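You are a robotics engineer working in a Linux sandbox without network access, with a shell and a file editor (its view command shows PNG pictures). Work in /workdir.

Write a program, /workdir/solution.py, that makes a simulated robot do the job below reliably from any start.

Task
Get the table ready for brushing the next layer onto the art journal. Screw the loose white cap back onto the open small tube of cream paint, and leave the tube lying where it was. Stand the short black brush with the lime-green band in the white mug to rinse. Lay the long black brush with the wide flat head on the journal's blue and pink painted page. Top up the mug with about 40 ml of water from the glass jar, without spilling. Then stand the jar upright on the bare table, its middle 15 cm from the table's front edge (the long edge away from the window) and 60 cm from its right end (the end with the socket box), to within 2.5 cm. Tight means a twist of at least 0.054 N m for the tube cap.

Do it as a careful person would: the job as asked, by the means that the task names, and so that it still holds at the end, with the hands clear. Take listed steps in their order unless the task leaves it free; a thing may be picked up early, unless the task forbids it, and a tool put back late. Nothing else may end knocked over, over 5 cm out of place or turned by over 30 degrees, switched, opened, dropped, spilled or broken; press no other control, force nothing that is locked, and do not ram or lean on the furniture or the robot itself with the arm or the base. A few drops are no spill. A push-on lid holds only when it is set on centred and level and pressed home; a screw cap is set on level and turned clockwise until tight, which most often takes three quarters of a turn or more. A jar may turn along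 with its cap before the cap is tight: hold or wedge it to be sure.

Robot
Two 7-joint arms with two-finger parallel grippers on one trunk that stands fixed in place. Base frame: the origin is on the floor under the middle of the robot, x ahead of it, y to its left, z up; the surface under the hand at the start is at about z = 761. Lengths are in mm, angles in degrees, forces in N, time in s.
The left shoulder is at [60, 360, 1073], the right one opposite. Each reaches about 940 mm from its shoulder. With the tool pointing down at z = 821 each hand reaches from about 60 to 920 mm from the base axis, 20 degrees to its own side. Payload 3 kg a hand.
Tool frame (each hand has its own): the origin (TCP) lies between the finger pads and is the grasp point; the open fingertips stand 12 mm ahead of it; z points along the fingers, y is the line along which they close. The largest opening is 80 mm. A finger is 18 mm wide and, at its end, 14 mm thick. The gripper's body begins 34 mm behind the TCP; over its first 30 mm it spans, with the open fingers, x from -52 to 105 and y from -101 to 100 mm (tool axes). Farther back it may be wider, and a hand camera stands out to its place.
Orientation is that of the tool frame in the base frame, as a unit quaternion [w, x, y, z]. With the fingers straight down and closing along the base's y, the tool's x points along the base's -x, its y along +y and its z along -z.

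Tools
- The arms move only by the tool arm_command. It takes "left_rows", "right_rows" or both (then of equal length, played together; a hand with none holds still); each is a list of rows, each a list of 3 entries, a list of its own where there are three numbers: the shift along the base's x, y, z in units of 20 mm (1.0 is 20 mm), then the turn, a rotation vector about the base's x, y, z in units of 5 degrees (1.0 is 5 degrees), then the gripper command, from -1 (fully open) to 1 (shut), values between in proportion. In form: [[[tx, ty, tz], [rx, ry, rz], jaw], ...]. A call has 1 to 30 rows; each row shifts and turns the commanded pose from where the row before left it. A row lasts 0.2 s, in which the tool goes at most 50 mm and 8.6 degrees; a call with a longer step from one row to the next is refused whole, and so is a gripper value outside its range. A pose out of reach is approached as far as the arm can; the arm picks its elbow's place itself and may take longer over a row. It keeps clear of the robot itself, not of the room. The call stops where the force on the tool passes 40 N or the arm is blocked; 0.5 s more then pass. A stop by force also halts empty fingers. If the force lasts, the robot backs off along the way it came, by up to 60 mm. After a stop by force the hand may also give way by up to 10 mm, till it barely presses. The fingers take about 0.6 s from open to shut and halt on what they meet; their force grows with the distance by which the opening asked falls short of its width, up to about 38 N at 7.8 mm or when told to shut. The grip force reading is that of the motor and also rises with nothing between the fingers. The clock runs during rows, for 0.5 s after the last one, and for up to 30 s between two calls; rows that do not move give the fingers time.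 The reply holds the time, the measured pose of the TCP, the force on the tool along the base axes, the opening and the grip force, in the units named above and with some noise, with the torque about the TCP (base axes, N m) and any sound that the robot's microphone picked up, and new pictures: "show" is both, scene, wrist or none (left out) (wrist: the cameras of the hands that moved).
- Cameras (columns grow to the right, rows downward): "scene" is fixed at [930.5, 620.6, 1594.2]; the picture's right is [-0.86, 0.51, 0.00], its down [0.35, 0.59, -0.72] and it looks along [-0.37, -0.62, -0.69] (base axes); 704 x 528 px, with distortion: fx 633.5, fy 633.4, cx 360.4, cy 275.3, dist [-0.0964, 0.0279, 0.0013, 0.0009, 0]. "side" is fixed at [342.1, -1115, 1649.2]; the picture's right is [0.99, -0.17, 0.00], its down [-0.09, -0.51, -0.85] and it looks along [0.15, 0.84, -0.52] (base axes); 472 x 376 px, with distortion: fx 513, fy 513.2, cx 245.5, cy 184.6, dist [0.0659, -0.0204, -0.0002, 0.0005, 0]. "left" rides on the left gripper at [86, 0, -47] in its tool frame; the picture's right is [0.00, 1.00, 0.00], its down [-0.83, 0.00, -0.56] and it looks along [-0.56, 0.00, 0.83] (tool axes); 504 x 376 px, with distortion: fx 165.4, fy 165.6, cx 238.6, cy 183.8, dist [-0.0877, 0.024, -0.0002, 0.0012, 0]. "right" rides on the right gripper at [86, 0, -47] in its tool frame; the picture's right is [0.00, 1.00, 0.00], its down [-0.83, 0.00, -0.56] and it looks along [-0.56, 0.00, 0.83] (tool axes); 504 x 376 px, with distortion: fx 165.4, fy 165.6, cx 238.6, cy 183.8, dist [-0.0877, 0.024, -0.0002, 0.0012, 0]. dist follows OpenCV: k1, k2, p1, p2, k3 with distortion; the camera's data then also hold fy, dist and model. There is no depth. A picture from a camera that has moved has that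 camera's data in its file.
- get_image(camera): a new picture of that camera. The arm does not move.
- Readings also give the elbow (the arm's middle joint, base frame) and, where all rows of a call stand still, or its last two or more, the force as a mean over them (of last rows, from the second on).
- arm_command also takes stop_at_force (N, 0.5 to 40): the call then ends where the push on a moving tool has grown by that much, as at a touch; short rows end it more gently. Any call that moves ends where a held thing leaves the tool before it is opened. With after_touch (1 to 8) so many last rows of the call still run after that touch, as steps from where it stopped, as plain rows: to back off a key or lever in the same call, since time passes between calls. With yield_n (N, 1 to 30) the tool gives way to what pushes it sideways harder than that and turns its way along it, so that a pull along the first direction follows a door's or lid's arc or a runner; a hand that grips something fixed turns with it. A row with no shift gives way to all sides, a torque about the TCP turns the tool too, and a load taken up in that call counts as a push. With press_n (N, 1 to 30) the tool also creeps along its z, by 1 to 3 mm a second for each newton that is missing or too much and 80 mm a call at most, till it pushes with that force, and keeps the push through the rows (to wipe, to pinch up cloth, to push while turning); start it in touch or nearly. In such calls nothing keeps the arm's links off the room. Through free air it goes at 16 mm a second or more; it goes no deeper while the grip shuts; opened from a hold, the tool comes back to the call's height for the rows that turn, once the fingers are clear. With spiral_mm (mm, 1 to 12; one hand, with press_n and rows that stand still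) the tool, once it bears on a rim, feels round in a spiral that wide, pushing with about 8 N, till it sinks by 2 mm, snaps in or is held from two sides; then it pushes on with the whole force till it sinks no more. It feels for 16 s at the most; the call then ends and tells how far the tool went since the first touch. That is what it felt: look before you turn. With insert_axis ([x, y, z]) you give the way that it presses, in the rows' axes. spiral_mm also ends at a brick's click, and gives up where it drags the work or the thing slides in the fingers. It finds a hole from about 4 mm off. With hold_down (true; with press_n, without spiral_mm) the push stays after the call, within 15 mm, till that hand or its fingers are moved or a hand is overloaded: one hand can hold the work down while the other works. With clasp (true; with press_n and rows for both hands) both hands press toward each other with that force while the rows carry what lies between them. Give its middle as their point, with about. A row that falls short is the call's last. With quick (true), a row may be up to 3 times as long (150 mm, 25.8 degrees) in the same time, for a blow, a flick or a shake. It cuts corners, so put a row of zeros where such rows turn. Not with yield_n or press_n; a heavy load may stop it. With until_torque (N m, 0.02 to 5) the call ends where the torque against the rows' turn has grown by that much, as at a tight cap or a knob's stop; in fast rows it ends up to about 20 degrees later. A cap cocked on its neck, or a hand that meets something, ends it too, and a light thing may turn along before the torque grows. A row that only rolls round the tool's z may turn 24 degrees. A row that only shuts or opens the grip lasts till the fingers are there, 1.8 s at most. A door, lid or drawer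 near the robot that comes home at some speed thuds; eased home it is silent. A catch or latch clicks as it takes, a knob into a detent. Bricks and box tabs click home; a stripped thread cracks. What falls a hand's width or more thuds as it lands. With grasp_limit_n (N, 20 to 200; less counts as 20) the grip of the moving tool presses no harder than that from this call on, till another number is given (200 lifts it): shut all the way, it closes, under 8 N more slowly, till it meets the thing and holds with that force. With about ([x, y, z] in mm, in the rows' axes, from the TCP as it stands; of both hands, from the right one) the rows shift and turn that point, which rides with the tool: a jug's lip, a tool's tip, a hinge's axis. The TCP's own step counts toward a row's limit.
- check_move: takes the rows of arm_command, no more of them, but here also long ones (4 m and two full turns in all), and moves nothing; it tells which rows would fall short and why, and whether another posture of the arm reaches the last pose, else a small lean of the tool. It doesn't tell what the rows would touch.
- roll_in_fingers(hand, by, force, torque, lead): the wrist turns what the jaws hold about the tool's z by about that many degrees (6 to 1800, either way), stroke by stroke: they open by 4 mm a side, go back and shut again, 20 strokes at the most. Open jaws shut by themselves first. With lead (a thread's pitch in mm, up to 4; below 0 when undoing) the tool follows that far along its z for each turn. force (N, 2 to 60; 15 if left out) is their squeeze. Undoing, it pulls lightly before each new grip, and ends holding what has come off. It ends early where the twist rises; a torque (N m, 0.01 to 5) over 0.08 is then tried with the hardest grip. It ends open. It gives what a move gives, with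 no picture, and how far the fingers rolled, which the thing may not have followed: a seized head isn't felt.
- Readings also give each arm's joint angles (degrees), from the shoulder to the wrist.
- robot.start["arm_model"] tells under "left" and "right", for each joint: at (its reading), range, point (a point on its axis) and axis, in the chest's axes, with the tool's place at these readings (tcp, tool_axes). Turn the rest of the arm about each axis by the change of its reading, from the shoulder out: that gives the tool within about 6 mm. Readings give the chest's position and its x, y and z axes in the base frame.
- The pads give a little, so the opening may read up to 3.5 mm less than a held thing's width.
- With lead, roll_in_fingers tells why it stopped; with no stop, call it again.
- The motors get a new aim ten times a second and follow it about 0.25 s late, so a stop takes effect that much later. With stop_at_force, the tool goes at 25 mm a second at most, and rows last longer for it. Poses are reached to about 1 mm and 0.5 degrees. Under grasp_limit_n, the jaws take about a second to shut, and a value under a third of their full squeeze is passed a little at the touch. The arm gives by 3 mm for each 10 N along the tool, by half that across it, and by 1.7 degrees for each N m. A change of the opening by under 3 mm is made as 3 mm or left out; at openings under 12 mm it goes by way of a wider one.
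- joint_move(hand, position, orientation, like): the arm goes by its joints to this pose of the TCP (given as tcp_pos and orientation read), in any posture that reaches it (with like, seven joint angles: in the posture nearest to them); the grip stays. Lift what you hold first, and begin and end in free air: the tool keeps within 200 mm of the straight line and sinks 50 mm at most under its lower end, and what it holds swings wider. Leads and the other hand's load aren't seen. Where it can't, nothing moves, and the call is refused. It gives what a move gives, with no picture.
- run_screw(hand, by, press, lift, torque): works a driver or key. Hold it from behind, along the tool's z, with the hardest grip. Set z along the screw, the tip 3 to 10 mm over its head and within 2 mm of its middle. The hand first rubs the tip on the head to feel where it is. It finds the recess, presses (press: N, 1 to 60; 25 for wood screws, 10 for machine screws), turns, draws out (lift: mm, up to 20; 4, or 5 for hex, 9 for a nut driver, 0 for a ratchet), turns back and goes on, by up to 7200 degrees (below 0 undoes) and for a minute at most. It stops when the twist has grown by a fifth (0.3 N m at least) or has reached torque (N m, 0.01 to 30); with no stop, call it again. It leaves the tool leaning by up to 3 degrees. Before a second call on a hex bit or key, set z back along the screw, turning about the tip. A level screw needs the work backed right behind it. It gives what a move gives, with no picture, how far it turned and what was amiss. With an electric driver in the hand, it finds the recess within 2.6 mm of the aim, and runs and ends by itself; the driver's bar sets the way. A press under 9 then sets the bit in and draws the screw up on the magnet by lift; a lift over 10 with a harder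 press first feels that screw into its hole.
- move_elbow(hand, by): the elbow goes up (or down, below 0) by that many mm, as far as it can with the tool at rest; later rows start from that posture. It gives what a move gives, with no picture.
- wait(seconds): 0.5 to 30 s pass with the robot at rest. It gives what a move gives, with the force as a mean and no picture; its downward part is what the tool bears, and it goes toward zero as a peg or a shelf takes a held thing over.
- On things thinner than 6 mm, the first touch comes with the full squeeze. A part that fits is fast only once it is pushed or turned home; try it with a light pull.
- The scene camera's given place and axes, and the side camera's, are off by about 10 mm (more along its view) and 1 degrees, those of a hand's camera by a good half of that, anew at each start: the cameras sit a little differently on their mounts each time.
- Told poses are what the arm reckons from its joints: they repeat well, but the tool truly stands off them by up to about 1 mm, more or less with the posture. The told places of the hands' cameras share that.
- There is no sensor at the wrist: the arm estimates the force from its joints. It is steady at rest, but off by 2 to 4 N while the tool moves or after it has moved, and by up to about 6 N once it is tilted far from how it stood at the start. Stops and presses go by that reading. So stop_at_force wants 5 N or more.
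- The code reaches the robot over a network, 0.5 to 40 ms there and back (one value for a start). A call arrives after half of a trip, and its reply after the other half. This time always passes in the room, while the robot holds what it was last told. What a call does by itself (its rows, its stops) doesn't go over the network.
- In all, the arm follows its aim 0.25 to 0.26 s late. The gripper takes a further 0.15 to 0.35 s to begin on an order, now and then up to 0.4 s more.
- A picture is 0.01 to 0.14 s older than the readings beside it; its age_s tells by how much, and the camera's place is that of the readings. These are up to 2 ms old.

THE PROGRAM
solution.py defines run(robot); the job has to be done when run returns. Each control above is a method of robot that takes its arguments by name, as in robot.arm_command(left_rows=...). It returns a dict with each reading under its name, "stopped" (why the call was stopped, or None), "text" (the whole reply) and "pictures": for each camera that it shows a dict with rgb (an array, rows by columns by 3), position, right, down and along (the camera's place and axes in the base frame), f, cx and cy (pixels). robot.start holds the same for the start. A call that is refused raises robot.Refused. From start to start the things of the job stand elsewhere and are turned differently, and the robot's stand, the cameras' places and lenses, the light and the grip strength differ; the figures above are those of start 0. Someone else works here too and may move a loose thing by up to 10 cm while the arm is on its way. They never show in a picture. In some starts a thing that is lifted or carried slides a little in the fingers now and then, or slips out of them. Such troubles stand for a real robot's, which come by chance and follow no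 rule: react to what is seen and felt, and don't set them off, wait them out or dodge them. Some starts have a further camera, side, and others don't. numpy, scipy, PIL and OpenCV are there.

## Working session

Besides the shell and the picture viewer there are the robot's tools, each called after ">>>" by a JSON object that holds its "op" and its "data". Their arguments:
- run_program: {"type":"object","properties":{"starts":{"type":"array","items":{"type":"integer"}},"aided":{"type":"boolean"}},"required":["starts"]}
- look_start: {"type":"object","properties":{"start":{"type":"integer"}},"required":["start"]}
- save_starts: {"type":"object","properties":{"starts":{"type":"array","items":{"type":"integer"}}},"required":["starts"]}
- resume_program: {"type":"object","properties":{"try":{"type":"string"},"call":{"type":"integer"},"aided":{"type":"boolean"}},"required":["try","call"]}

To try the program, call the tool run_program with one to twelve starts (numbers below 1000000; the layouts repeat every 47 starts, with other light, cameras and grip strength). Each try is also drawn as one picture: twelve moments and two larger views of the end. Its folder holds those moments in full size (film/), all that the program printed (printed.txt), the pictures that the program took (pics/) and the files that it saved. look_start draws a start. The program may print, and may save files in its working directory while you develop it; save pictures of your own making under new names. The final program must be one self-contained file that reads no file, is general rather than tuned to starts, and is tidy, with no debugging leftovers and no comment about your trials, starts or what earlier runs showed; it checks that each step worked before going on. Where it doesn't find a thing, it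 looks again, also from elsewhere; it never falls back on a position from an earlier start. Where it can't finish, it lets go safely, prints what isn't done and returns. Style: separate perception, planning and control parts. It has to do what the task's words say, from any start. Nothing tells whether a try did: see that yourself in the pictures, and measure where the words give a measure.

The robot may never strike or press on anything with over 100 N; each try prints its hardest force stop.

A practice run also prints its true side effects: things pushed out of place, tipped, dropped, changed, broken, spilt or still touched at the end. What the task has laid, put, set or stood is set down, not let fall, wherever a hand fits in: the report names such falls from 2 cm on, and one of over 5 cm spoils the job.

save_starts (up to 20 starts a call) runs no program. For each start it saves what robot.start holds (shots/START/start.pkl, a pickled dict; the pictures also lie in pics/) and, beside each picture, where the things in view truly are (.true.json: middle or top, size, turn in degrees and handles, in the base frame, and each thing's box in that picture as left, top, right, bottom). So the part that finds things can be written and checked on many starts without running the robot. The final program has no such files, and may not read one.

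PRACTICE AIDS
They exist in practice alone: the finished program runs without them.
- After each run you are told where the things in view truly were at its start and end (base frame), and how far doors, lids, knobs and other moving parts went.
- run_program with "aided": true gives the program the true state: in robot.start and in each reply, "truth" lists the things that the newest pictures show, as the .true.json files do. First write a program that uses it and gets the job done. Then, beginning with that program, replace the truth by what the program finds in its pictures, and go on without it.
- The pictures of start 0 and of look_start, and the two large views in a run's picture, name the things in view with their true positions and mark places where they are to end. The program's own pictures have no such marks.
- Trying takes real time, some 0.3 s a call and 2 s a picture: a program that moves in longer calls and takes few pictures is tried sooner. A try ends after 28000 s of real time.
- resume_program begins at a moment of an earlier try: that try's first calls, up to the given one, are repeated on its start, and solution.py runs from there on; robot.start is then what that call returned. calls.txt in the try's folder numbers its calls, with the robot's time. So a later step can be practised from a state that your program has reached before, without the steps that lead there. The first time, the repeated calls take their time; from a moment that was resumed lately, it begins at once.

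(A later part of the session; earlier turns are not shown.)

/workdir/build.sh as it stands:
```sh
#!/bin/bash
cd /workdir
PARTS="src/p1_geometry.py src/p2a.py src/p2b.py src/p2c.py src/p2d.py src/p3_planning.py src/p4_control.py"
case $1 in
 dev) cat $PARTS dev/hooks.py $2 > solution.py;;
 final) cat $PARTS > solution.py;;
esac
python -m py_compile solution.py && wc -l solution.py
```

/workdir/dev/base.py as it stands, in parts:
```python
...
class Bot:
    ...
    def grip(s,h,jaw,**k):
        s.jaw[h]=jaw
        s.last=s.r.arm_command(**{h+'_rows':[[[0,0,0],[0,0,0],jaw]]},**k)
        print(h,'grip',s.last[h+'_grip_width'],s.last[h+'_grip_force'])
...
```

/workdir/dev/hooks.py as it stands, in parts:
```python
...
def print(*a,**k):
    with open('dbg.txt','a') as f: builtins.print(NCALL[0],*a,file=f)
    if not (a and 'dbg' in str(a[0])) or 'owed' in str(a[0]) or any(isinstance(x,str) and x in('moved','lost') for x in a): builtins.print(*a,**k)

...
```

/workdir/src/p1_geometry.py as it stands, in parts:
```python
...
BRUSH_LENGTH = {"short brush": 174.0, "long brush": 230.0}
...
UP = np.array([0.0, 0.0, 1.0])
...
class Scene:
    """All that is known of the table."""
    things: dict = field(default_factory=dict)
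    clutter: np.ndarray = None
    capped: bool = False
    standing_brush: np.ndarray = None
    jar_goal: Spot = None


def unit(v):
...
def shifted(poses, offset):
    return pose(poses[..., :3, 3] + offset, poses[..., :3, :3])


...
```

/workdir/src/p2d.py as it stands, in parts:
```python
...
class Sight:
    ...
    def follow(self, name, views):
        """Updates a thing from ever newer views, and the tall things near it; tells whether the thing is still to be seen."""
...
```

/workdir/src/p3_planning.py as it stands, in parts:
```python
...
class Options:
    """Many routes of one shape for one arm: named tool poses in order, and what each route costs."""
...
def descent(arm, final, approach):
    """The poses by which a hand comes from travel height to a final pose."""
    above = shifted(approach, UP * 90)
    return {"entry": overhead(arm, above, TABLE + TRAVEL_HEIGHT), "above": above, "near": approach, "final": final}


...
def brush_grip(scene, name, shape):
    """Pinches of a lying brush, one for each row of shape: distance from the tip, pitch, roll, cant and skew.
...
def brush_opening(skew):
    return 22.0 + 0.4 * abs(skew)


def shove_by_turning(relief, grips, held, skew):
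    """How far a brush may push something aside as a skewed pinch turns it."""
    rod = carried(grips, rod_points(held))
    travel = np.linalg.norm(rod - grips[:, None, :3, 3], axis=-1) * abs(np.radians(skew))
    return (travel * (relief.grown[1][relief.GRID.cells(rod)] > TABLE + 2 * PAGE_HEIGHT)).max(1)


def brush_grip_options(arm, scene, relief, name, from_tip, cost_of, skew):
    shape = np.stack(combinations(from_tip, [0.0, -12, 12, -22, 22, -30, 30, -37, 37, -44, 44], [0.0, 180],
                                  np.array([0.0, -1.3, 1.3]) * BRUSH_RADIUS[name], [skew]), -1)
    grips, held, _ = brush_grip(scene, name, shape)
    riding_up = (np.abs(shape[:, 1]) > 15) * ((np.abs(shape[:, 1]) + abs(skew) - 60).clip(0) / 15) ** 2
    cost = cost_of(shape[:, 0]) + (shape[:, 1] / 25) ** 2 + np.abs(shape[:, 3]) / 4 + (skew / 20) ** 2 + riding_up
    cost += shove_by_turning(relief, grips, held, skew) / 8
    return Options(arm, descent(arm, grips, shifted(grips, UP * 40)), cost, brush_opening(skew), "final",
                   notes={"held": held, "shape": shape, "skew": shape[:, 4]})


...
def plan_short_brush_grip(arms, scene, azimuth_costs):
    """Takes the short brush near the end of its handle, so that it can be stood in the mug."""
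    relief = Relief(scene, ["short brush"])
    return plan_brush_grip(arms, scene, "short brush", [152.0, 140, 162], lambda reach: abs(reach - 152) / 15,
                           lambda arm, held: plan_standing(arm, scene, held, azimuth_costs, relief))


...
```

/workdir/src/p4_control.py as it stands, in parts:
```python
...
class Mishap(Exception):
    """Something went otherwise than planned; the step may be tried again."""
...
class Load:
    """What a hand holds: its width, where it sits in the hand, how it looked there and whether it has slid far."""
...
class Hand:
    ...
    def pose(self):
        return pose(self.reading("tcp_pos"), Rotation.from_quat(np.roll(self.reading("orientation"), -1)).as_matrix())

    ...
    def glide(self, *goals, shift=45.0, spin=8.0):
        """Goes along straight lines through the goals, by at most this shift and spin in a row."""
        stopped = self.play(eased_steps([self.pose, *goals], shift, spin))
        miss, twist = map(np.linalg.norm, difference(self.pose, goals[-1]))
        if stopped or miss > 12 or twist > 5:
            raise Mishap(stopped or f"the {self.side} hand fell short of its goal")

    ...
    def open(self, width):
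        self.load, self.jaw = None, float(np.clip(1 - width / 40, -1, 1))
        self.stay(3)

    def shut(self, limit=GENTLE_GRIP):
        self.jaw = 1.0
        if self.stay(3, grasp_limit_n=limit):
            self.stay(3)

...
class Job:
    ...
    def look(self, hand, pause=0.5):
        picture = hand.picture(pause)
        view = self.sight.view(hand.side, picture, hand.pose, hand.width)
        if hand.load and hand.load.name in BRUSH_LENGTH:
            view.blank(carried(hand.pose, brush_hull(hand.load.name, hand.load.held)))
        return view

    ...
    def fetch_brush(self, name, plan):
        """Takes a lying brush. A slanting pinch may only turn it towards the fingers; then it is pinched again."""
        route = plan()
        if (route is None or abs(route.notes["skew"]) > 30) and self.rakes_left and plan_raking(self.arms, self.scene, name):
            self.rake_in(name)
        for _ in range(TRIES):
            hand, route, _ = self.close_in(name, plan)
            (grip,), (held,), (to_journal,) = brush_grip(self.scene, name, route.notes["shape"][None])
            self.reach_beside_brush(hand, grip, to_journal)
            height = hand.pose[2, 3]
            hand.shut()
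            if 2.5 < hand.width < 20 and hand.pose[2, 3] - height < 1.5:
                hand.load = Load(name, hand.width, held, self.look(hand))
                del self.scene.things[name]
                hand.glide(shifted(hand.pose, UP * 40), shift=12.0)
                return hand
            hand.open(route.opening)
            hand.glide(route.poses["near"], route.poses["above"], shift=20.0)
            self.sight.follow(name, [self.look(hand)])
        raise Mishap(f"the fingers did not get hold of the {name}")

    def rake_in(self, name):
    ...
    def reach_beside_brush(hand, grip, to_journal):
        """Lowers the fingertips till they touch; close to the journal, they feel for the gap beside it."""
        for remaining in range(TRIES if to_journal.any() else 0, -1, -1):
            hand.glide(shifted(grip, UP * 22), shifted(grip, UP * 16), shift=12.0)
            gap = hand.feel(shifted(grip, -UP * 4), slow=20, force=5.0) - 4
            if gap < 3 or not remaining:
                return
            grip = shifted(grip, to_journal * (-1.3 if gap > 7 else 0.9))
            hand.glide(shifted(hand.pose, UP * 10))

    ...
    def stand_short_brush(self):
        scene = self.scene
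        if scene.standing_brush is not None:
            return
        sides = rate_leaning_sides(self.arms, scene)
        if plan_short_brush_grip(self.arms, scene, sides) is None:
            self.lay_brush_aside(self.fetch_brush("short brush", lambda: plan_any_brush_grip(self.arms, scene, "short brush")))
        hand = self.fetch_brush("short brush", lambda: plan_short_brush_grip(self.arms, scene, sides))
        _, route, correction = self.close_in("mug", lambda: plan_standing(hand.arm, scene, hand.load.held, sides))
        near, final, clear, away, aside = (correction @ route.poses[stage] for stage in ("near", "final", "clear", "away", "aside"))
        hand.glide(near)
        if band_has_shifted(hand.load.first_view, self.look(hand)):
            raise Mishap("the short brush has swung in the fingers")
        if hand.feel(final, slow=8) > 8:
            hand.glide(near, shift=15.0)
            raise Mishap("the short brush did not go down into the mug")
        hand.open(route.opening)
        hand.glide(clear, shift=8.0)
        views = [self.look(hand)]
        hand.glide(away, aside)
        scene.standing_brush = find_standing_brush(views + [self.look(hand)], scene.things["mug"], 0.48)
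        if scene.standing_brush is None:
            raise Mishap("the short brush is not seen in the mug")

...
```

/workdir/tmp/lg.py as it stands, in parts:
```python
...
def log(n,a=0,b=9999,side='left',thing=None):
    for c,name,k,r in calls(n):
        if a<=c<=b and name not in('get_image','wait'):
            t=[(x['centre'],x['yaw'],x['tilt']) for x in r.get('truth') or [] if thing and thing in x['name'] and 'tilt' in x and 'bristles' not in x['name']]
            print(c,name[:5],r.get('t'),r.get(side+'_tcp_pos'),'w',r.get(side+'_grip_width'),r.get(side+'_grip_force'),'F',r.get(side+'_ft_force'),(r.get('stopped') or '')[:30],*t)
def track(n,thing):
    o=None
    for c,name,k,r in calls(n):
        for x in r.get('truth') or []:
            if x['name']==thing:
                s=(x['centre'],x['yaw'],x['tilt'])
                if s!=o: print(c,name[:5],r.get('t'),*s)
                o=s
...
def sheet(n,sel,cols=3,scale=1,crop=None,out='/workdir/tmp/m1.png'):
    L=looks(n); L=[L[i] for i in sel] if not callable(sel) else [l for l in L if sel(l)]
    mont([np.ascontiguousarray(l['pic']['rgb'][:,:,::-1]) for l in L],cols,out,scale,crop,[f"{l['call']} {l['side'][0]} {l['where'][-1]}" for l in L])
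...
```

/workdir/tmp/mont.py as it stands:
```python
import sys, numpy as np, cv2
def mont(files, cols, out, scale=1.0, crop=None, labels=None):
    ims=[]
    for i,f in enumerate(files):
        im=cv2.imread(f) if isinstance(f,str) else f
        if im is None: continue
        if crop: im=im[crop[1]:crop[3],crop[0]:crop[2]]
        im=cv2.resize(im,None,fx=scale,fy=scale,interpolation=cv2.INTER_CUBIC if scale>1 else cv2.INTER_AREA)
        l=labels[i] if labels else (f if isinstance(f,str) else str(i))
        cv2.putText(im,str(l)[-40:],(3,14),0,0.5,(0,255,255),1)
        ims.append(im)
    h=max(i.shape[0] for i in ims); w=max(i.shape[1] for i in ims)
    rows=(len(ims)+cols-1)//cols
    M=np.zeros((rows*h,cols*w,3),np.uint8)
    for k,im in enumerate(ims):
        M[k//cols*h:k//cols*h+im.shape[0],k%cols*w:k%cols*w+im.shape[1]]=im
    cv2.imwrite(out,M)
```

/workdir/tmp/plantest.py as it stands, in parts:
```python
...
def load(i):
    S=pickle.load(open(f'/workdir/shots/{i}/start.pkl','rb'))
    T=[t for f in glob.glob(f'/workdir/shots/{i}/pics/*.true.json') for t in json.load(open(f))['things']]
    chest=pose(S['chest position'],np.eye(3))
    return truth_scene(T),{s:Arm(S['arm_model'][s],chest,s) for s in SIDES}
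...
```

```bash
cd /workdir; python - <<'E'
def sub(p,old,new):
    s=open(p).read(); assert s.count(old)==1,(p,old,s.count(old)); open(p,'w').write(s.replace(old,new))
G,P,C='src/p1_geometry.py','src/p3_planning.py','src/p4_control.py'
sub(G,'''    jar_goal: Spot = None
''','''    jar_goal: Spot = None
    missed_pinches: list = field(default_factory=list)
''')
sub(P,'''    cost += shove_by_turning(relief, grips, held, skew) / 8
    return Options(arm, descent(arm, grips, shifted(grips, UP * 40)), cost, brush_opening(skew), "final",
                   notes={"held": held, "shape": shape, "skew": shape[:, 4]})
''','''    misses = misses_near(scene, grips, skew)
    cost += shove_by_turning(relief, grips, held, skew) / 8 + 6 * misses
    by_corners = (shape[:, 1] != 0) & (shape[:, 0] > BRUSH_LENGTH[name] - 45)
    return Options(arm, descent(arm, grips, shifted(grips, UP * 40)), cost, brush_opening(skew), "final",
                   notes={"held": held, "shape": shape, "skew": shape[:, 4], "misses": misses, "by corners": by_corners})
''')
sub(P,'''def brush_grip_options(''','''def misses_near(scene, grips, skew):
    """How often a pinch like each of these has failed."""
    places = np.reshape([place for place, its_skew in scene.missed_pinches if its_skew == skew], (-1, 3))
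    return (np.linalg.norm(grips[:, None, :3, 3] - places, axis=-1) < 22).sum(1)


def brush_grip_options(''')
sub(C,'''            (grip,), (held,), (to_journal,) = brush_grip(self.scene, name, route.notes["shape"][None])
            self.reach_beside_brush(hand, grip, to_journal)
            height = hand.pose[2, 3]
            hand.shut()
            if 2.5 < hand.width < 20 and hand.pose[2, 3] - height < 1.5:
                hand.load = Load(name, hand.width, held, self.look(hand))
                del self.scene.things[name]
                hand.glide(shifted(hand.pose, UP * 40), shift=12.0)
                return hand
            hand.open(route.opening)
            hand.glide(route.poses["near"], route.poses["above"], shift=20.0)
            self.sight.follow(name, [self.look(hand)])
        raise Mishap(f"the fingers did not get hold of the {name}")
''','''            if self.pinch_brush(hand, name, route.notes):
                return hand
            hand.open(route.opening)
            hand.glide(route.poses["near"], route.poses["above"], shift=20.0)
            if not route.notes["skew"]:
                break
            self.sight.follow(name, [self.look(hand)])
        raise Mishap(f"the fingers did not get hold of the {name}")

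    def pinch_brush(self, hand, name, pinch):
        """Pinches and lifts a brush. Until the brush has come up, the pinch is noted as a miss.

        The corners of the pads hold a thin end only if they get right down; other places are tried first if they do not.
        """
        (grip,), (held,), (to_journal,) = brush_grip(self.scene, name, pinch["shape"][None])
        self.scene.missed_pinches.append((grip[:3, 3], pinch["skew"]))
        if self.reach_beside_brush(hand, grip, to_journal) > 4.5 and pinch["by corners"] and not pinch["misses"]:
            return False
        height = hand.pose[2, 3]
        hand.shut()
        if not 2.5 < hand.width < 20 or hand.pose[2, 3] - height > 1.5:
            return False
        hand.load = Load(name, hand.width, held, self.look(hand))
        del self.scene.things[name]
        hand.glide(shifted(hand.pose, UP * 40), shift=12.0)
        self.scene.missed_pinches.pop()
        return True
''')
sub(C,'''        """Lowers the fingertips till they touch; close to the journal, they feel for the gap beside it."""''',
 '''        """Lowers the fingertips till they touch, feeling for the gap beside a close journal; gives how early they touch."""''')
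sub(C,'''            if gap < 3 or not remaining:
                return
''','''            if gap < 3 or not remaining:
                return gap
''')
sub(C,'''        if plan_short_brush_grip(self.arms, scene, sides) is None:
''','''        direct = plan_short_brush_grip(self.arms, scene, sides)
        if direct is None or direct.notes["misses"]:
''')
E
grep -n "BRUSH_LENGTH =" src/*.py; grep -n "def reach_beside_brush" -A12 src/p4_control.py
```

```text
src/p1_geometry.py:35:BRUSH_LENGTH = {"short brush": 174.0, "long brush": 230.0}
450:    def reach_beside_brush(hand, grip, to_journal):
451-        """Lowers the fingertips till they touch, feeling for the gap beside a close journal; gives how early they touch."""
452-        for remaining in range(TRIES if to_journal.any() else 0, -1, -1):
453-            hand.glide(shifted(grip, UP * 22), shifted(grip, UP * 16), shift=12.0)
454-            gap = hand.feel(shifted(grip, -UP * 4), slow=20, force=5.0) - 4
455-            if gap < 3 or not remaining:
456-                return gap
457-            grip = shifted(grip, to_journal * (-1.3 if gap > 7 else 0.9))
458-            hand.glide(shifted(hand.pose, UP * 10))
459-
460-    def lay_brush(self, hand, route, correction):
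461-        name = hand.load.name
462-        near, final = correction @ route.poses["near"], correction @ route.poses["final"]
```

```bash
cd /workdir; sed -i 's/to_journal) > 4.5 and pinch/to_journal) > 0.5 and pinch/' src/p4_control.py; ./build.sh dev; grep -n "notes\[" src/p3_planning.py | head -20
```

```text
2360 solution.py
429:                                                      route.notes["held"], home))
577:    return with_sequel(routes, lambda route: (route.side, *route.notes["shape"]),
578:                       lambda route: sequel(arms[route.side], route.notes["held"]))
670:                                                      route.notes["held"], scene.jar_goal))
716:        hand_and_jar = np.vstack([POURING_HAND, carried(np.linalg.inv(route.notes["held"]), JAR_SHELL)])
```

>>> {"op": "run_program", "data": {"starts": [118,55,71], "aided": true}}

```text
start 118: the program ran to its end; ended at 510 s after 288 calls; force stops 0; side effects: none; picture: runs/044_start118/film.png
truly, at the start (base frame, mm): small cream paint tube middle [480.0, 130.0, 772.0], turned -90.0 degrees; lime-banded brush middle [688.0, -21.0, 766.0], turned 1.0 degrees; rinsing mug middle [904.0, -30.0, 810.0], turned 26.0 degrees; wide flat brush middle [872.0, -252.0, 767.0], turned 173.0 degrees; art journal middle [717.0, 72.0, 766.0], turned -89.0 degrees; water jar middle [879.0, -167.0, 825.0], turned 172.0 degrees; table front top [395.0, 50.0, 760.0], turned -90.0 degrees; pink grid ruler middle [574.0, 179.0, 762.0], turned -91.0 degrees; ribbon offcut middle [623.0, 321.0, 762.0], its own corners [[605.0, 338.0, 762.0], [628.0, 300.0, 762.0], [641.0, 305.0, 762.0], [618.0, 343.0, 762.0]], 100% lying open; tube cap middle [450.0, -10.0, 769.0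], turned -90.0 degrees; clip lever middle [720.0, 151.0, 777.0], turned to -1.5 degrees (shut -31.0, open 30.0); bulldog clip middle [719.0, 160.0, 769.0], turned -89.0 degrees; large pink paint tube middle [732.0, 237.0, 774.0], turned -82.0 degrees; large peach paint tube middle [736.0, 290.0, 774.0], turned -90.0 degrees; painted page middle [717.0, 73.0, 771.0], turned to -0.0 degrees (shut 0.0, open 180.0)
truly, at the end (base frame, mm): small cream paint tube middle [480.0, 129.0, 772.0], turned -90.0 degrees; lime-banded brush middle [913.0, -24.0, 843.0], turned -93.0 degrees; rinsing mug middle [904.0, -30.0, 810.0], turned 26.0 degrees; wide flat brush middle [727.0, 73.0, 777.0], turned -155.0 degrees; art journal middle [717.0, 72.0, 766.0], turned -89.0 degrees; water jar middle [421.0, -196.0, 824.0], turned -116.0 degrees; table front top [395.0, 50.0, 760.0], turned -90.0 degrees; white canvas board middle [612.0, 580.0, 761.0], turned -87.0 degrees
truly, parts that move: clip lever turns from -31 (shut) to 30 (open) degrees: -1.5 at the start, -31 to -1.5 on the way, -31 at the end; painted page turns from 0 (shut) to 180 (open) degrees: -0 at the start, -0 to -0 on the way, -0 at the end; cream paint dab slides from 0 (shut) to 1 (open) mm: -0 at the start, -0 to -0 on the way, -0 at the end; lime-banded brush bristles turns from -45 (shut) to 45 (open) degrees: 0.1 at the start, -0.5 to 0.1 on the way, -0.4 at the end; peach paint dab slides from 0 (shut) to 1 (open) mm: -0 at the start, -0 to -0 on the way, -0 at the end; pink paint dab slides from 0 (shut) to 1 (open) mm: -0 at the start, -0 to -0 on the way, -0 at the end; red paint dab slides from 0 (shut) to 1 (open) mm: -0 at the start, -0 to -0 on the way, -0 at the end; wide flat brush bristles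 turns from -45 (shut) to 45 (open) degrees: 0.1 at the start, -0.7 to 0.1 on the way, 0.1 at the end
  STOP 92 roll_in_fingers the twist at the wrist rose to the torque asked for
  dbg follow relocate mug lost Spot(x=911.7, y=-45.7, yaw=114.0)
  MOVED lime-banded brush [688.0, -21.0, 766.0] 1.0 -> [627.0, -24.0, 766.0] 2.0 call 115 hands [-338.  551.  345.] [-59.  -9. 140.]
  dbg follow relocate short brush moved Spot(x=631.2, y=-24.8, yaw=1.7393361637899991)
  dbg owed 40.0 239.3
  dbg owed -5.8 193.4
all done
cpu 56

start 55: the program ran to its end; ended at 1023 s after 559 calls; force stops 0; side effects: none; picture: runs/044_start55/film.png
truly, at the start (base frame, mm): small cream paint tube middle [430.0, 130.0, 772.0], turned -90.0 degrees; lime-banded brush middle [709.0, -34.0, 766.0], turned 2.0 degrees; rinsing mug middle [894.0, -96.0, 810.0], turned 19.0 degrees; wide flat brush middle [615.0, -257.0, 767.0], turned -21.0 degrees; art journal middle [667.0, 72.0, 766.0], turned -89.0 degrees; water jar middle [772.0, -284.0, 825.0], turned 96.0 degrees; table front top [345.0, 50.0, 760.0], turned -90.0 degrees; clip lever middle [670.0, 151.0, 777.0], turned to -1.5 degrees (shut -31.0, open 30.0); bulldog clip middle [669.0, 160.0, 769.0], turned -89.0 degrees; large pink paint tube middle [682.0, 237.0, 774.0], turned -82.0 degrees; tube cap middle [743.0, 208.0, 779.0], turned 100.0 degrees; pink grid ruler middle [524.0, 179.0, 762.0], turned -91.0 degrees; large peach paint tube middle [686.0, 290.0, 774.0], turned -90.0 degrees; painted page middle [667.0, 72.0, 771.0], turned to -0.0 degrees (shut 0.0, open 180.0); nozzle cap middle [774.0, 250.0, 783.0], turned -82.0 degrees; cream paint dab middle [589.0, -112.0, 765.0], slid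 to -0.0 (shut 0.0, open 1.0)
truly, at the end (base frame, mm): small cream paint tube middle [425.0, 128.0, 772.0], turned -90.0 degrees; lime-banded brush middle [873.0, -110.0, 849.0], turned -1.0 degrees; rinsing mug middle [894.0, -96.0, 810.0], turned 19.0 degrees; wide flat brush middle [659.0, 67.0, 777.0], turned 28.0 degrees; art journal middle [667.0, 72.0, 766.0], turned -89.0 degrees; water jar middle [372.0, -201.0, 824.0], turned -167.0 degrees; table front top [345.0, 50.0, 760.0], turned -90.0 degrees; white canvas board middle [562.0, 580.0, 761.0], turned -87.0 degrees
truly, parts that move: clip lever turns from -31 (shut) to 30 (open) degrees: -1.5 at the start, -31 to -1.5 on the way, -31 at the end; painted page turns from 0 (shut) to 180 (open) degrees: -0 at the start, -0 to -0 on the way, -0 at the end; cream paint dab slides from 0 (shut) to 1 (open) mm: -0 at the start, -0 to -0 on the way, -0 at the end; lime-banded brush bristles turns from -45 (shut) to 45 (open) degrees: 0.1 at the start, -0.4 to 0.9 on the way, 0.1 at the end; peach paint dab slides from 0 (shut) to 1 (open) mm: -0 at the start, -0 to -0 on the way, -0 at the end; pink paint dab slides from 0 (shut) to 1 (open) mm: -0 at the start, -0 to -0 on the way, -0 at the end; red paint dab slides from 0 (shut) to 1 (open) mm: -0 at the start, -0 to -0 on the way, -0 at the end; wide flat brush bristles turns from -45 (shut) to 45 (open) degrees: -0.3 at the start, -2.9 to 0.1 on the way, 0.1 at the end
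  STOP 92 roll_in_fingers the twist at the wrist rose to the torque asked for
trouble: the fingers did not get hold of the short brush
  STOP 185 arm_command stopped in row 5 (left hand): the held thing left the tool; the commanded pose is now the measured one
trouble: the short brush slipped out of the fingers
  STOP 277 arm_command stopped in row 4 (left hand): the held thing left the tool; the commanded pose is now the measured one
trouble: the short brush slipped out of the fingers
  STOP 341 arm_command stopped in row 5 (left hand): the held thing left the tool; the commanded pose is now the measured one
trouble: the short brush slipped out of the fingers
  dbg owed 40.0 174.8
  dbg owed -4.1 130.7
all done
cpu 224

start 71: the program ran to its end; ended at 508 s after 277 calls; force stops 0; side effects: none; picture: runs/044_start71/film.png
truly, at the start (base frame, mm): small cream paint tube middle [480.0, 130.0, 772.0], turned -90.0 degrees; lime-banded brush middle [688.0, -21.0, 766.0], turned 1.0 degrees; rinsing mug middle [904.0, -30.0, 810.0], turned 26.0 degrees; wide flat brush middle [872.0, -252.0, 767.0], turned 173.0 degrees; art journal middle [717.0, 72.0, 766.0], turned -89.0 degrees; water jar middle [879.0, -167.0, 825.0], turned 172.0 degrees; table front top [395.0, 50.0, 760.0], turned -90.0 degrees; heat tool switch middle [786.0, -421.0, 816.0], slid to 0.0 (shut 0.0, open 12.0); cream paint dab middle [639.0, -112.0, 765.0], slid to -0.0 (shut 0.0, open 1.0); pink grid ruler middle [574.0, 179.0, 762.0], turned -91.0 degrees; clip lever middle [720.0, 151.0, 777.0], turned to -1.5 degrees (shut -31.0, open 30.0); peach paint dab middle [665.0, -118.0, 765.0], slid to -0.0 (shut 0.0, open 1.0); wide flat brush bristles middle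 [758.0, -238.0, 766.0], turned to 0.1 degrees (shut -45.0, open 45.0); pink paint dab middle [686.0, -121.0, 765.0], slid to -0.0 (shut 0.0, open 1.0); large pink paint tube middle [732.0, 237.0, 774.0], turned -82.0 degrees; bulldog clip middle [719.0, 160.0, 769.0], turned -89.0 degrees
truly, at the end (base frame, mm): small cream paint tube middle [479.0, 128.0, 772.0], turned -91.0 degrees; lime-banded brush middle [910.0, -21.0, 848.0], turned -88.0 degrees; rinsing mug middle [904.0, -30.0, 810.0], turned 26.0 degrees; wide flat brush middle [727.0, 71.0, 777.0], turned -154.0 degrees; art journal middle [717.0, 72.0, 766.0], turned -89.0 degrees; water jar middle [420.0, -196.0, 824.0], turned -117.0 degrees; table front top [395.0, 50.0, 760.0], turned -90.0 degrees; white canvas board middle [612.0, 580.0, 761.0], turned -87.0 degrees
truly, parts that move: heat tool switch slides from 0 (shut) to 12 (open) mm: 0 at the start, 0 to 0 on the way, 0 at the end; cream paint dab slides from 0 (shut) to 1 (open) mm: -0 at the start, -0 to -0 on the way, -0 at the end; clip lever turns from -31 (shut) to 30 (open) degrees: -1.5 at the start, -31 to -1.2 on the way, -31 at the end; peach paint dab slides from 0 (shut) to 1 (open) mm: -0 at the start, -0 to -0 on the way, -0 at the end; wide flat brush bristles turns from -45 (shut) to 45 (open) degrees: 0.1 at the start, -2.1 to 0.1 on the way, 0.1 at the end; pink paint dab slides from 0 (shut) to 1 (open) mm: -0 at the start, -0 to -0 on the way, -0 at the end; painted page turns from 0 (shut) to 180 (open) degrees: -0 at the start, -0 to -0 on the way, -0 at the end; lime-banded brush bristles turns from -45 (shut) to 45 (open) degrees: 0.1 at the start, -0.6 to 0.1 on the way, -0.1 at the end
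  STOP 92 roll_in_fingers the twist at the wrist rose to the torque asked for
  dbg owed 40.0 178.2
  dbg owed -2.4 135.8
all done
cpu 53
```

```bash
cd /workdir; grep -v "best_fit" runs/044_start55/dbg.txt | cut -c1-150 | sed -n 8,50p; python - <<'E'
import sys; sys.path.insert(0,'tmp')
from lg import *
track('44_55','lime-banded brush')
sheet('44_55',lambda l:l['where'][-1] in ('close_in','pinch_brush') and 110<l['call']<420 and l['pose'][2,3]<830,cols=4,scale=0.9)
E
grep -v best_fit runs/033_start55/dbg.txt | sed -n 5,30p | cut -c1-150
```

```text
92   dbg screw_on call 452.0
100   dbg put_tube_home feel left 2.7
117   dbg pinch_brush brush_grip short brush [152.  12.   0.   0.   0.] [-0.  0.  0.]
119   dbg reach_beside_brush feel right 6.4
121 trouble: the fingers did not get hold of the short brush
178   dbg pinch_brush brush_grip short brush [90.  0.  0.  0.  0.] [-0.  0.  0.]
180   dbg reach_beside_brush feel left 3.2
181   dbg pinch_brush shut left 8.7 17.4
185   STOP 185 arm_command stopped in row 5 (left hand): the held thing left the tool; the commanded pose is now the measured one
186 trouble: the short brush slipped out of the fingers
242   dbg pinch_brush brush_grip short brush [90.  0.  0.  0.  0.] [-0.  1.  0.]
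244   dbg reach_beside_brush feel left 3.4
245   dbg pinch_brush shut left 8.7 17.9
254   dbg lay_brush feel left 0.5
270   dbg pinch_brush brush_grip short brush [162.  12.   0.   0.   0.] [-0.  0.  0.]
272   dbg reach_beside_brush feel left 2.2
273   dbg pinch_brush shut left 4.5 21.6
277   STOP 277 arm_command stopped in row 4 (left hand): the held thing left the tool; the commanded pose is now the measured one
278 trouble: the short brush slipped out of the fingers
334   dbg pinch_brush brush_grip short brush [152.  22. 180.   0.   0.] [-0.  0.  0.]
336   dbg reach_beside_brush feel left 2.3
337   dbg pinch_brush shut left 5.1 21.3
341   STOP 341 arm_command stopped in row 5 (left hand): the held thing left the tool; the commanded pose is now the measured one
342 trouble: the short brush slipped out of the fingers
398   dbg pinch_brush brush_grip short brush [152.  22. 180.   0.   0.] [-0.  0.  0.]
400   dbg reach_beside_brush feel left 2.3
401   dbg pinch_brush shut left 5.7 20.9
416   dbg stand_short_brush feel left 0.1
435   dbg pinch_brush brush_grip long brush [110.   0.   0.   0.   0.] [0. 0. 0.]
437   dbg reach_beside_brush feel right 3.8
438   dbg pinch_brush shut right 10.8 16.2
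454   dbg lay_brush feel right 0.4
466   dbg lay_long_brush feel left 3.9
484   dbg water_in_jar water_level 55.3
487   dbg water_in_jar water_level 55.2
490   dbg water_in_jar water_level 54.9
491   dbg owed 40.0 174.8
505   dbg fetch feel right 0.4
506   dbg fetch shut right 72.3 19.0
507   dbg fetch shut right 72.3 24.2
510   dbg check_jar find_held_jar [1.  0.5 0.5]
514   dbg check_jar find_held_jar [-0.4  2.1  1.3]
517   dbg check_jar find_held_jar [ 0.1 -0.4 -0.6]
1 joint 2.6 [709.0, -34.0, 766.0] 2.0 1
181 arm_c 392.3 [709.0, -34.0, 766.0] 1.0 4
184 arm_c 395.1 [708.0, -34.0, 807.0] 1.0 4
185 arm_c 396.7 [706.0, -31.0, 766.0] 1.0 4
186 wait 398.7 [706.0, -31.0, 766.0] 1.0 0
245 arm_c 516.7 [707.0, -33.0, 766.0] 1.0 5
248 arm_c 519.5 [706.0, -33.0, 806.0] 1.0 5
249 arm_c 523.1 [655.0, -2.0, 1085.0] 1.0 37
250 joint 524.6 [363.0, -199.0, 1084.0] 0.0 34
251 arm_c 526.5 [365.0, -198.0, 896.0] 0.0 34
252 arm_c 527.5 [364.0, -199.0, 807.0] 0.0 34
253 arm_c 529.6 [364.0, -198.0, 779.0] 0.0 34
254 arm_c 532.3 [365.0, -198.0, 767.0] 0.0 33
255 arm_c 534.0 [364.0, -199.0, 764.0] 0.0 45
273 arm_c 556.7 [365.0, -199.0, 764.0] 0.0 43
276 arm_c 559.5 [365.0, -198.0, 804.0] 0.0 43
277 arm_c 560.9 [357.0, -120.0, 765.0] 10.0 96
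278 wait 562.9 [357.0, -123.0, 764.0] 9.0 53
337 arm_c 670.5 [357.0, -122.0, 764.0] 9.0 54
340 arm_c 673.3 [358.0, -121.0, 803.0] 10.0 53
341 arm_c 674.8 [335.0, -134.0, 765.0] 8.0 0
401 arm_c 785.4 [335.0, -135.0, 765.0] 8.0 1
404 arm_c 788.2 [335.0, -135.0, 805.0] 8.0 1
405 arm_c 791.1 [332.0, -136.0, 1074.0] 8.0 10
406 joint 793.5 [680.0, 15.0, 1068.0] 53.0 67
407 wait 794.5 [680.0, 14.0, 1068.0] 53.0 67
409 arm_c 796.5 [852.0, -109.0, 958.0] -1.0 97
410 wait 797.5 [852.0, -110.0, 957.0] -1.0 97
412 arm_c 798.3 [850.0, -110.0, 958.0] -1.0 97
415 arm_c 804.5 [874.0, -110.0, 859.0] -1.0 97
416 arm_c 806.6 [877.0, -110.0, 851.0] 0.0 97
417 arm_c 808.1 [873.0, -110.0, 849.0] -1.0 97
519 arm_c 966.9 [873.0, -110.0, 849.0] -1.0 98
44   dbg found cap [401.2 -10.3   0. ] 0.78
44   dbg found long brush [ 623.3 -259.5  -20.6] 0.66
44   dbg found short brush [715.2 -34.    1.2] 0.74
90   dbg cap [0.9 0.6 1.3] 5.9
92   STOP 92 roll_in_fingers the twist at the wrist rose to the torque asked for
92   dbg roll 452.0 2.3 the twist at the wrist rose to the torque asked for
119   dbg gap 2.1 [-0.  0.  0.]
120   dbg short brush right [152.  12.   0.   0.   0.] w 6.0 rise -0.2
124   STOP 124 arm_command stopped in row 4 (right hand): the held thing left the tool; the commanded pose is now the measured one
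125 trouble: the short brush slipped out of the fingers
170   dbg found page [ 667.8   72.  -178.6] 0.63
170   dbg found mug [ 900.  -112.7    0. ] 0.71
170   dbg found jar [ 774.2 -284.     0. ] 0.58
170   dbg found tube [ 4.298e+02  1.268e+02 -1.000e-01] 0.85
170   dbg found long brush [ 622.9 -259.4  -20.6] 0.67
170   dbg found short brush [ 7.047e+02 -2.880e+01 -3.000e-01] 0.7
183   dbg gap 2.4 [0. 1. 0.]
184   dbg short brush right [152.   0.   0.   0.   0.] w 5.4 rise 0.2
199   dbg stand 60.0 31.0 0.4 5.4
219   dbg gap -0.2 [0. 0. 0.]
220   dbg long brush right [110.   0.   0.   0.   0.] w 10.8 rise 0.0
248   dbg touch 3.9
273   dbg levels [55.3 55.3 55.7]
273   dbg owed 40.0 176.5 0.0
299   dbg pour right 24.1 [ 1.9 -1.2 -0. ]
338   dbg levels [43.2 43.3 44.2]
```

View /workdir/tmp/m1.png

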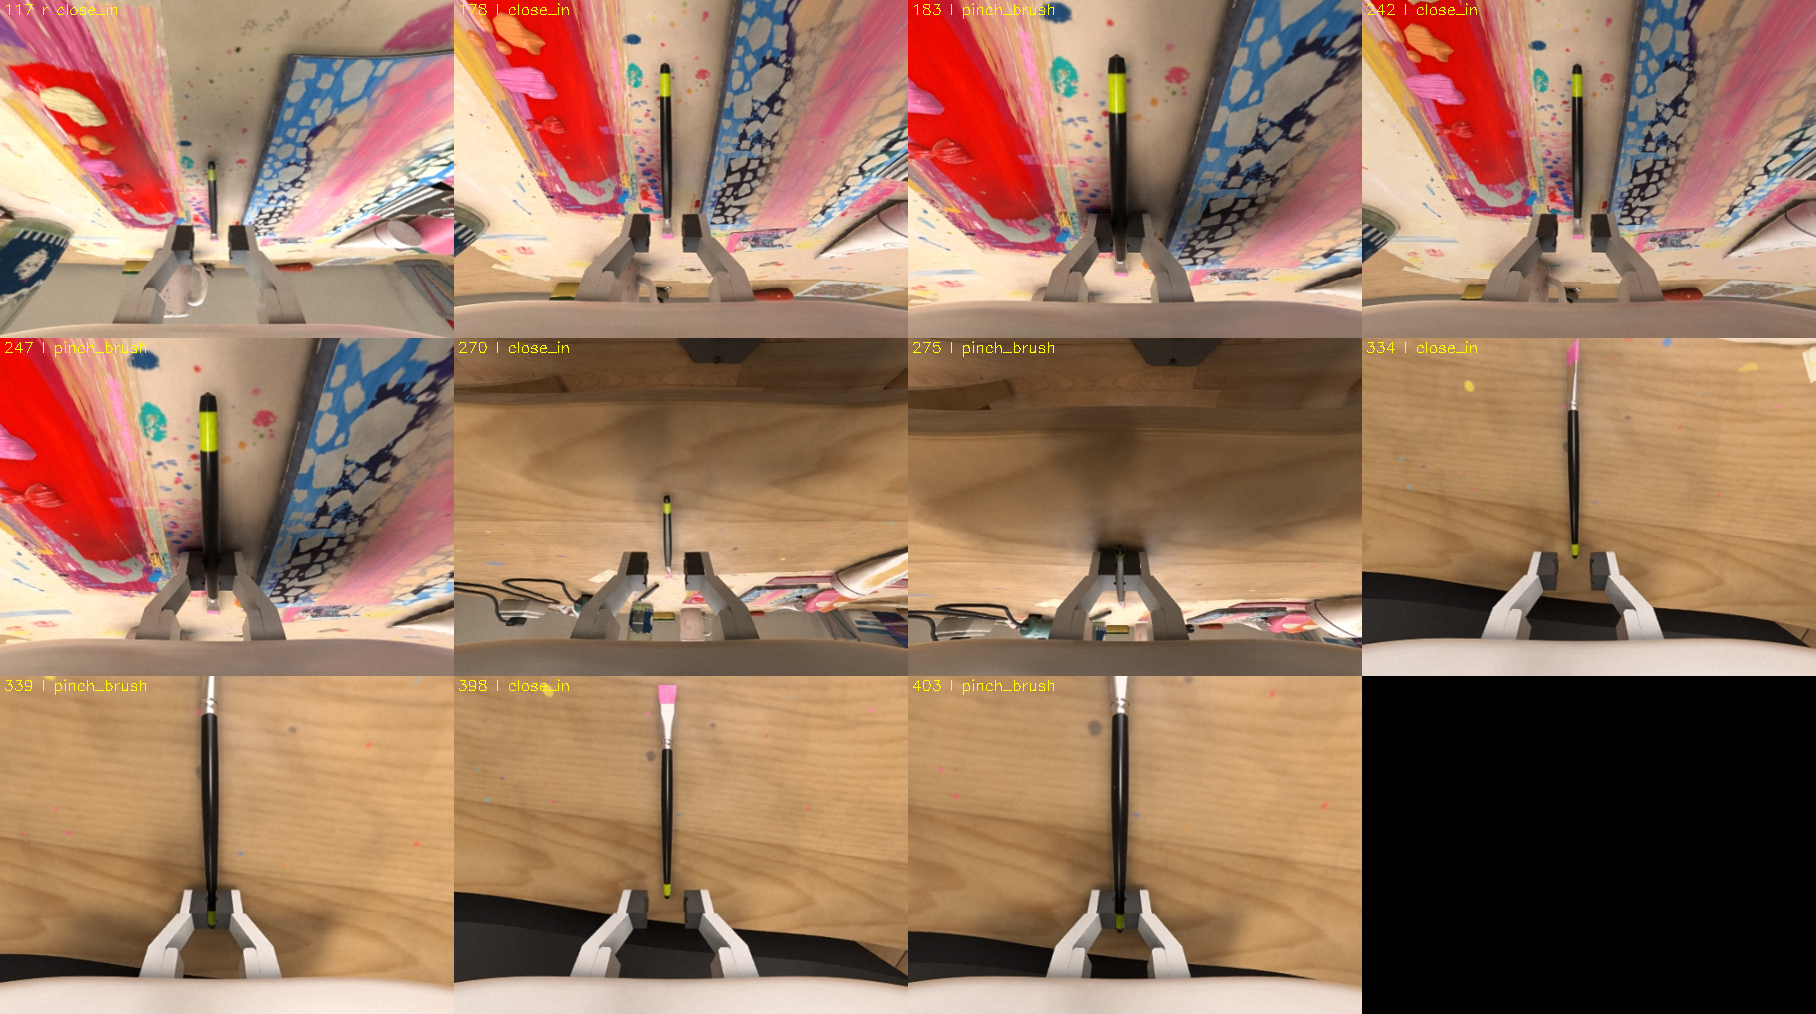

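```bash
cd /workdir; python - <<'E'
import sys; sys.path.insert(0,'tmp')
from lg import *
import glob,os
for d in sorted(glob.glob('runs/03[2-9]_*')+glob.glob('runs/04[034]_*')):
    if not os.path.exists(d+'/log.pkl'): continue
    L=pickle.load(open(d+'/log.pkl','rb'))
    lastshut={}
    for i,(c,nm,k,rep) in enumerate(L):
        if 'grasp_limit_n' in k:
            s='left' if 'left_rows' in k else 'right'; lastshut[s]=(rep['t'],rep[s+'_grip_width'],rep[s+'_tcp_pos'],rep[s+'_grip_force'])
        st=rep.get('stopped') or ''
        if 'left the tool' in st:
            s='left' if '(left' in st else 'right'
            t,w,p,f=lastshut.get(s,(0,0,[0,0,0],0))
            print(d[5:],c,nm[:5],s,st[8:16],'w',w,'f',f,'dt %.1f'%(rep['t']-t),'rise %.0f'%(rep[s+'_tcp_pos'][2]-p[2]),'now w',rep[s+'_grip_width'],len(k.get(s+'_rows',[])))
E
```

```text
032_start11 234 arm_c right in row 5 w 10.8 f 20.1 dt 1.3 rise 33 now w 0.0 6
032_start19 220 arm_c right in row 6 w 72.4 f 22.7 dt 1.7 rise 34 now w 61.9 6
032_start20 182 arm_c right in row 4 w 10.7 f 18.2 dt 3.1 rise 127 now w 0.0 11
032_start21 77 arm_c left in row 1 w 39.8 f 16.5 dt 6.1 rise 109 now w 27.6 30
032_start21 162 arm_c left in row 1 w 39.6 f 17.2 dt 5.2 rise 118 now w 20.0 27
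032_start21 305 arm_c left in row 8 w 5.3 f 16.8 dt 35.1 rise 6 now w 0.0 12
032_start22 155 joint right (right h w 9.0 f 18.4 dt 7.7 rise 278 now w 0.0 0
032_start23 97 arm_c left in row 2 w 39.7 f 17.7 dt 82.3 rise 93 now w 23.5 30
032_start23 182 arm_c right in row 5 w 5.5 f 22.1 dt 3.6 rise 167 now w 0.3 11
032_start24 78 arm_c left in row 5 w 39.5 f 18.0 dt 10.1 rise 136 now w 24.8 5
033_start30 119 arm_c left in row 1 w 0.0 f 34.1 dt 0.0 rise 0 now w 0.0 3
033_start31 966 arm_c right in row 7 w 4.8 f 21.7 dt 25.0 rise 131 now w 0.0 7
033_start32 76 arm_c left in row 8 w 39.6 f 19.1 dt 2.2 rise 56 now w 27.7 8
033_start32 160 arm_c left in row 8 w 39.6 f 19.7 dt 2.1 rise 56 now w 28.1 8
033_start33 61 arm_c right in row 8 w 34.6 f 19.8 dt 4.2 rise 42 now w 11.0 10
033_start33 160 arm_c left in row 2 w 39.5 f 18.6 dt 80.6 rise 82 now w 22.4 30
033_start55 124 arm_c right in row 4 w 6.0 f 20.5 dt 4.5 rise 124 now w 0.0 11
033_start56 76 arm_c left in row 7 w 39.7 f 19.0 dt 1.7 rise 45 now w 34.7 8
033_start66 161 arm_c left in row 6 w 11.1 f 18.0 dt 2.7 rise 39 now w 0.0 6
035_start30 119 arm_c left in row 1 w 0.0 f 0.6 dt 0.0 rise 0 now w 0.0 3
035_start61 61 arm_c right in row 7 w 34.6 f 20.5 dt 3.7 rise 43 now w 0.0 12
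037_start72 77 arm_c left in row 1 w 39.7 f 18.1 dt 6.1 rise 109 now w 33.2 30
037_start72 161 arm_c left in row 6 w 39.7 f 18.2 dt 1.5 rise 38 now w 27.9 8
037_start75 163 arm_c right in row 1 w 10.4 f 18.3 dt 3.4 rise 44 now w 0.0 11
037_start75 296 arm_c right in row 7 w 72.5 f 32.9 dt 5.4 rise 35 now w 61.0 7
037_start77 61 arm_c right in row 9 w 34.4 f 18.9 dt 4.1 rise 44 now w 24.4 20
037_start77 139 arm_c left in row 7 w 39.6 f 18.6 dt 1.8 rise 49 now w 30.3 8
037_start77 389 arm_c left in row 6 w 8.1 f 25.2 dt 2.6 rise 36 now w 0.0 6
037_start80 61 arm_c right in row 6 w 34.6 f 17.2 dt 3.4 rise 42 now w 30.2 10
037_start80 276 arm_c right in row 6 w 10.4 f 20.0 dt 2.8 rise 41 now w 2.9 6
039_start96 77 arm_c left in row 1 w 39.7 f 16.7 dt 6.0 rise 96 now w 27.9 30
039_start96 162 arm_c left in row 1 w 39.7 f 16.8 dt 4.6 rise 75 now w 35.7 30
040_start104 232 arm_c right in row 9 w 72.7 f 27.3 dt 5.9 rise 35 now w 61.4 9
040_start107 61 arm_c right in row 1 w 34.6 f 17.1 dt 4.9 rise 42 now w 22.6 12
040_start107 142 arm_c right in row 3 w 35.4 f 20.3 dt 36.0 rise 93 now w 26.7 21
040_start110 76 arm_c left in row 7 w 40.0 f 18.2 dt 1.8 rise 45 now w 16.6 8
040_start110 228 arm_c left in row 5 w 6.5 f 20.4 dt 15.3 rise 39 now w 0.0 5
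043_start118 131 arm_c right in row 3 w 0.0 f 9.5 dt 0.0 rise 0 now w 0.0 3
043_start118 227 arm_c right in row 3 w 0.0 f 11.3 dt 0.0 rise 0 now w 0.0 3
043_start118 287 arm_c right in row 2 w 0.0 f 10.9 dt 0.0 rise 0 now w 0.0 3
043_start118 347 arm_c right in row 3 w 0.0 f 8.9 dt 0.0 rise 0 now w 0.0 3
043_start118 428 arm_c right in row 4 w 4.8 f 25.8 dt 2.1 rise 21 now w 0.0 6
043_start118 555 joint right (right h w 4.8 f 26.3 dt 9.5 rise 344 now w 0.0 0
043_start121 97 arm_c left in row 2 w 39.5 f 21.3 dt 78.9 rise 90 now w 0.5 30
043_start126 77 arm_c left in row 2 w 39.6 f 22.0 dt 6.9 rise 135 now w 0.0 30
044_start55 185 arm_c left in row 5 w 8.7 f 17.4 dt 4.4 rise 162 now w 0.0 11
044_start55 277 arm_c left in row 4 w 4.5 f 21.6 dt 4.2 rise 143 now w 0.0 11
044_start55 341 arm_c left in row 5 w 5.1 f 21.3 dt 4.3 rise 167 now w 0.0 11
```

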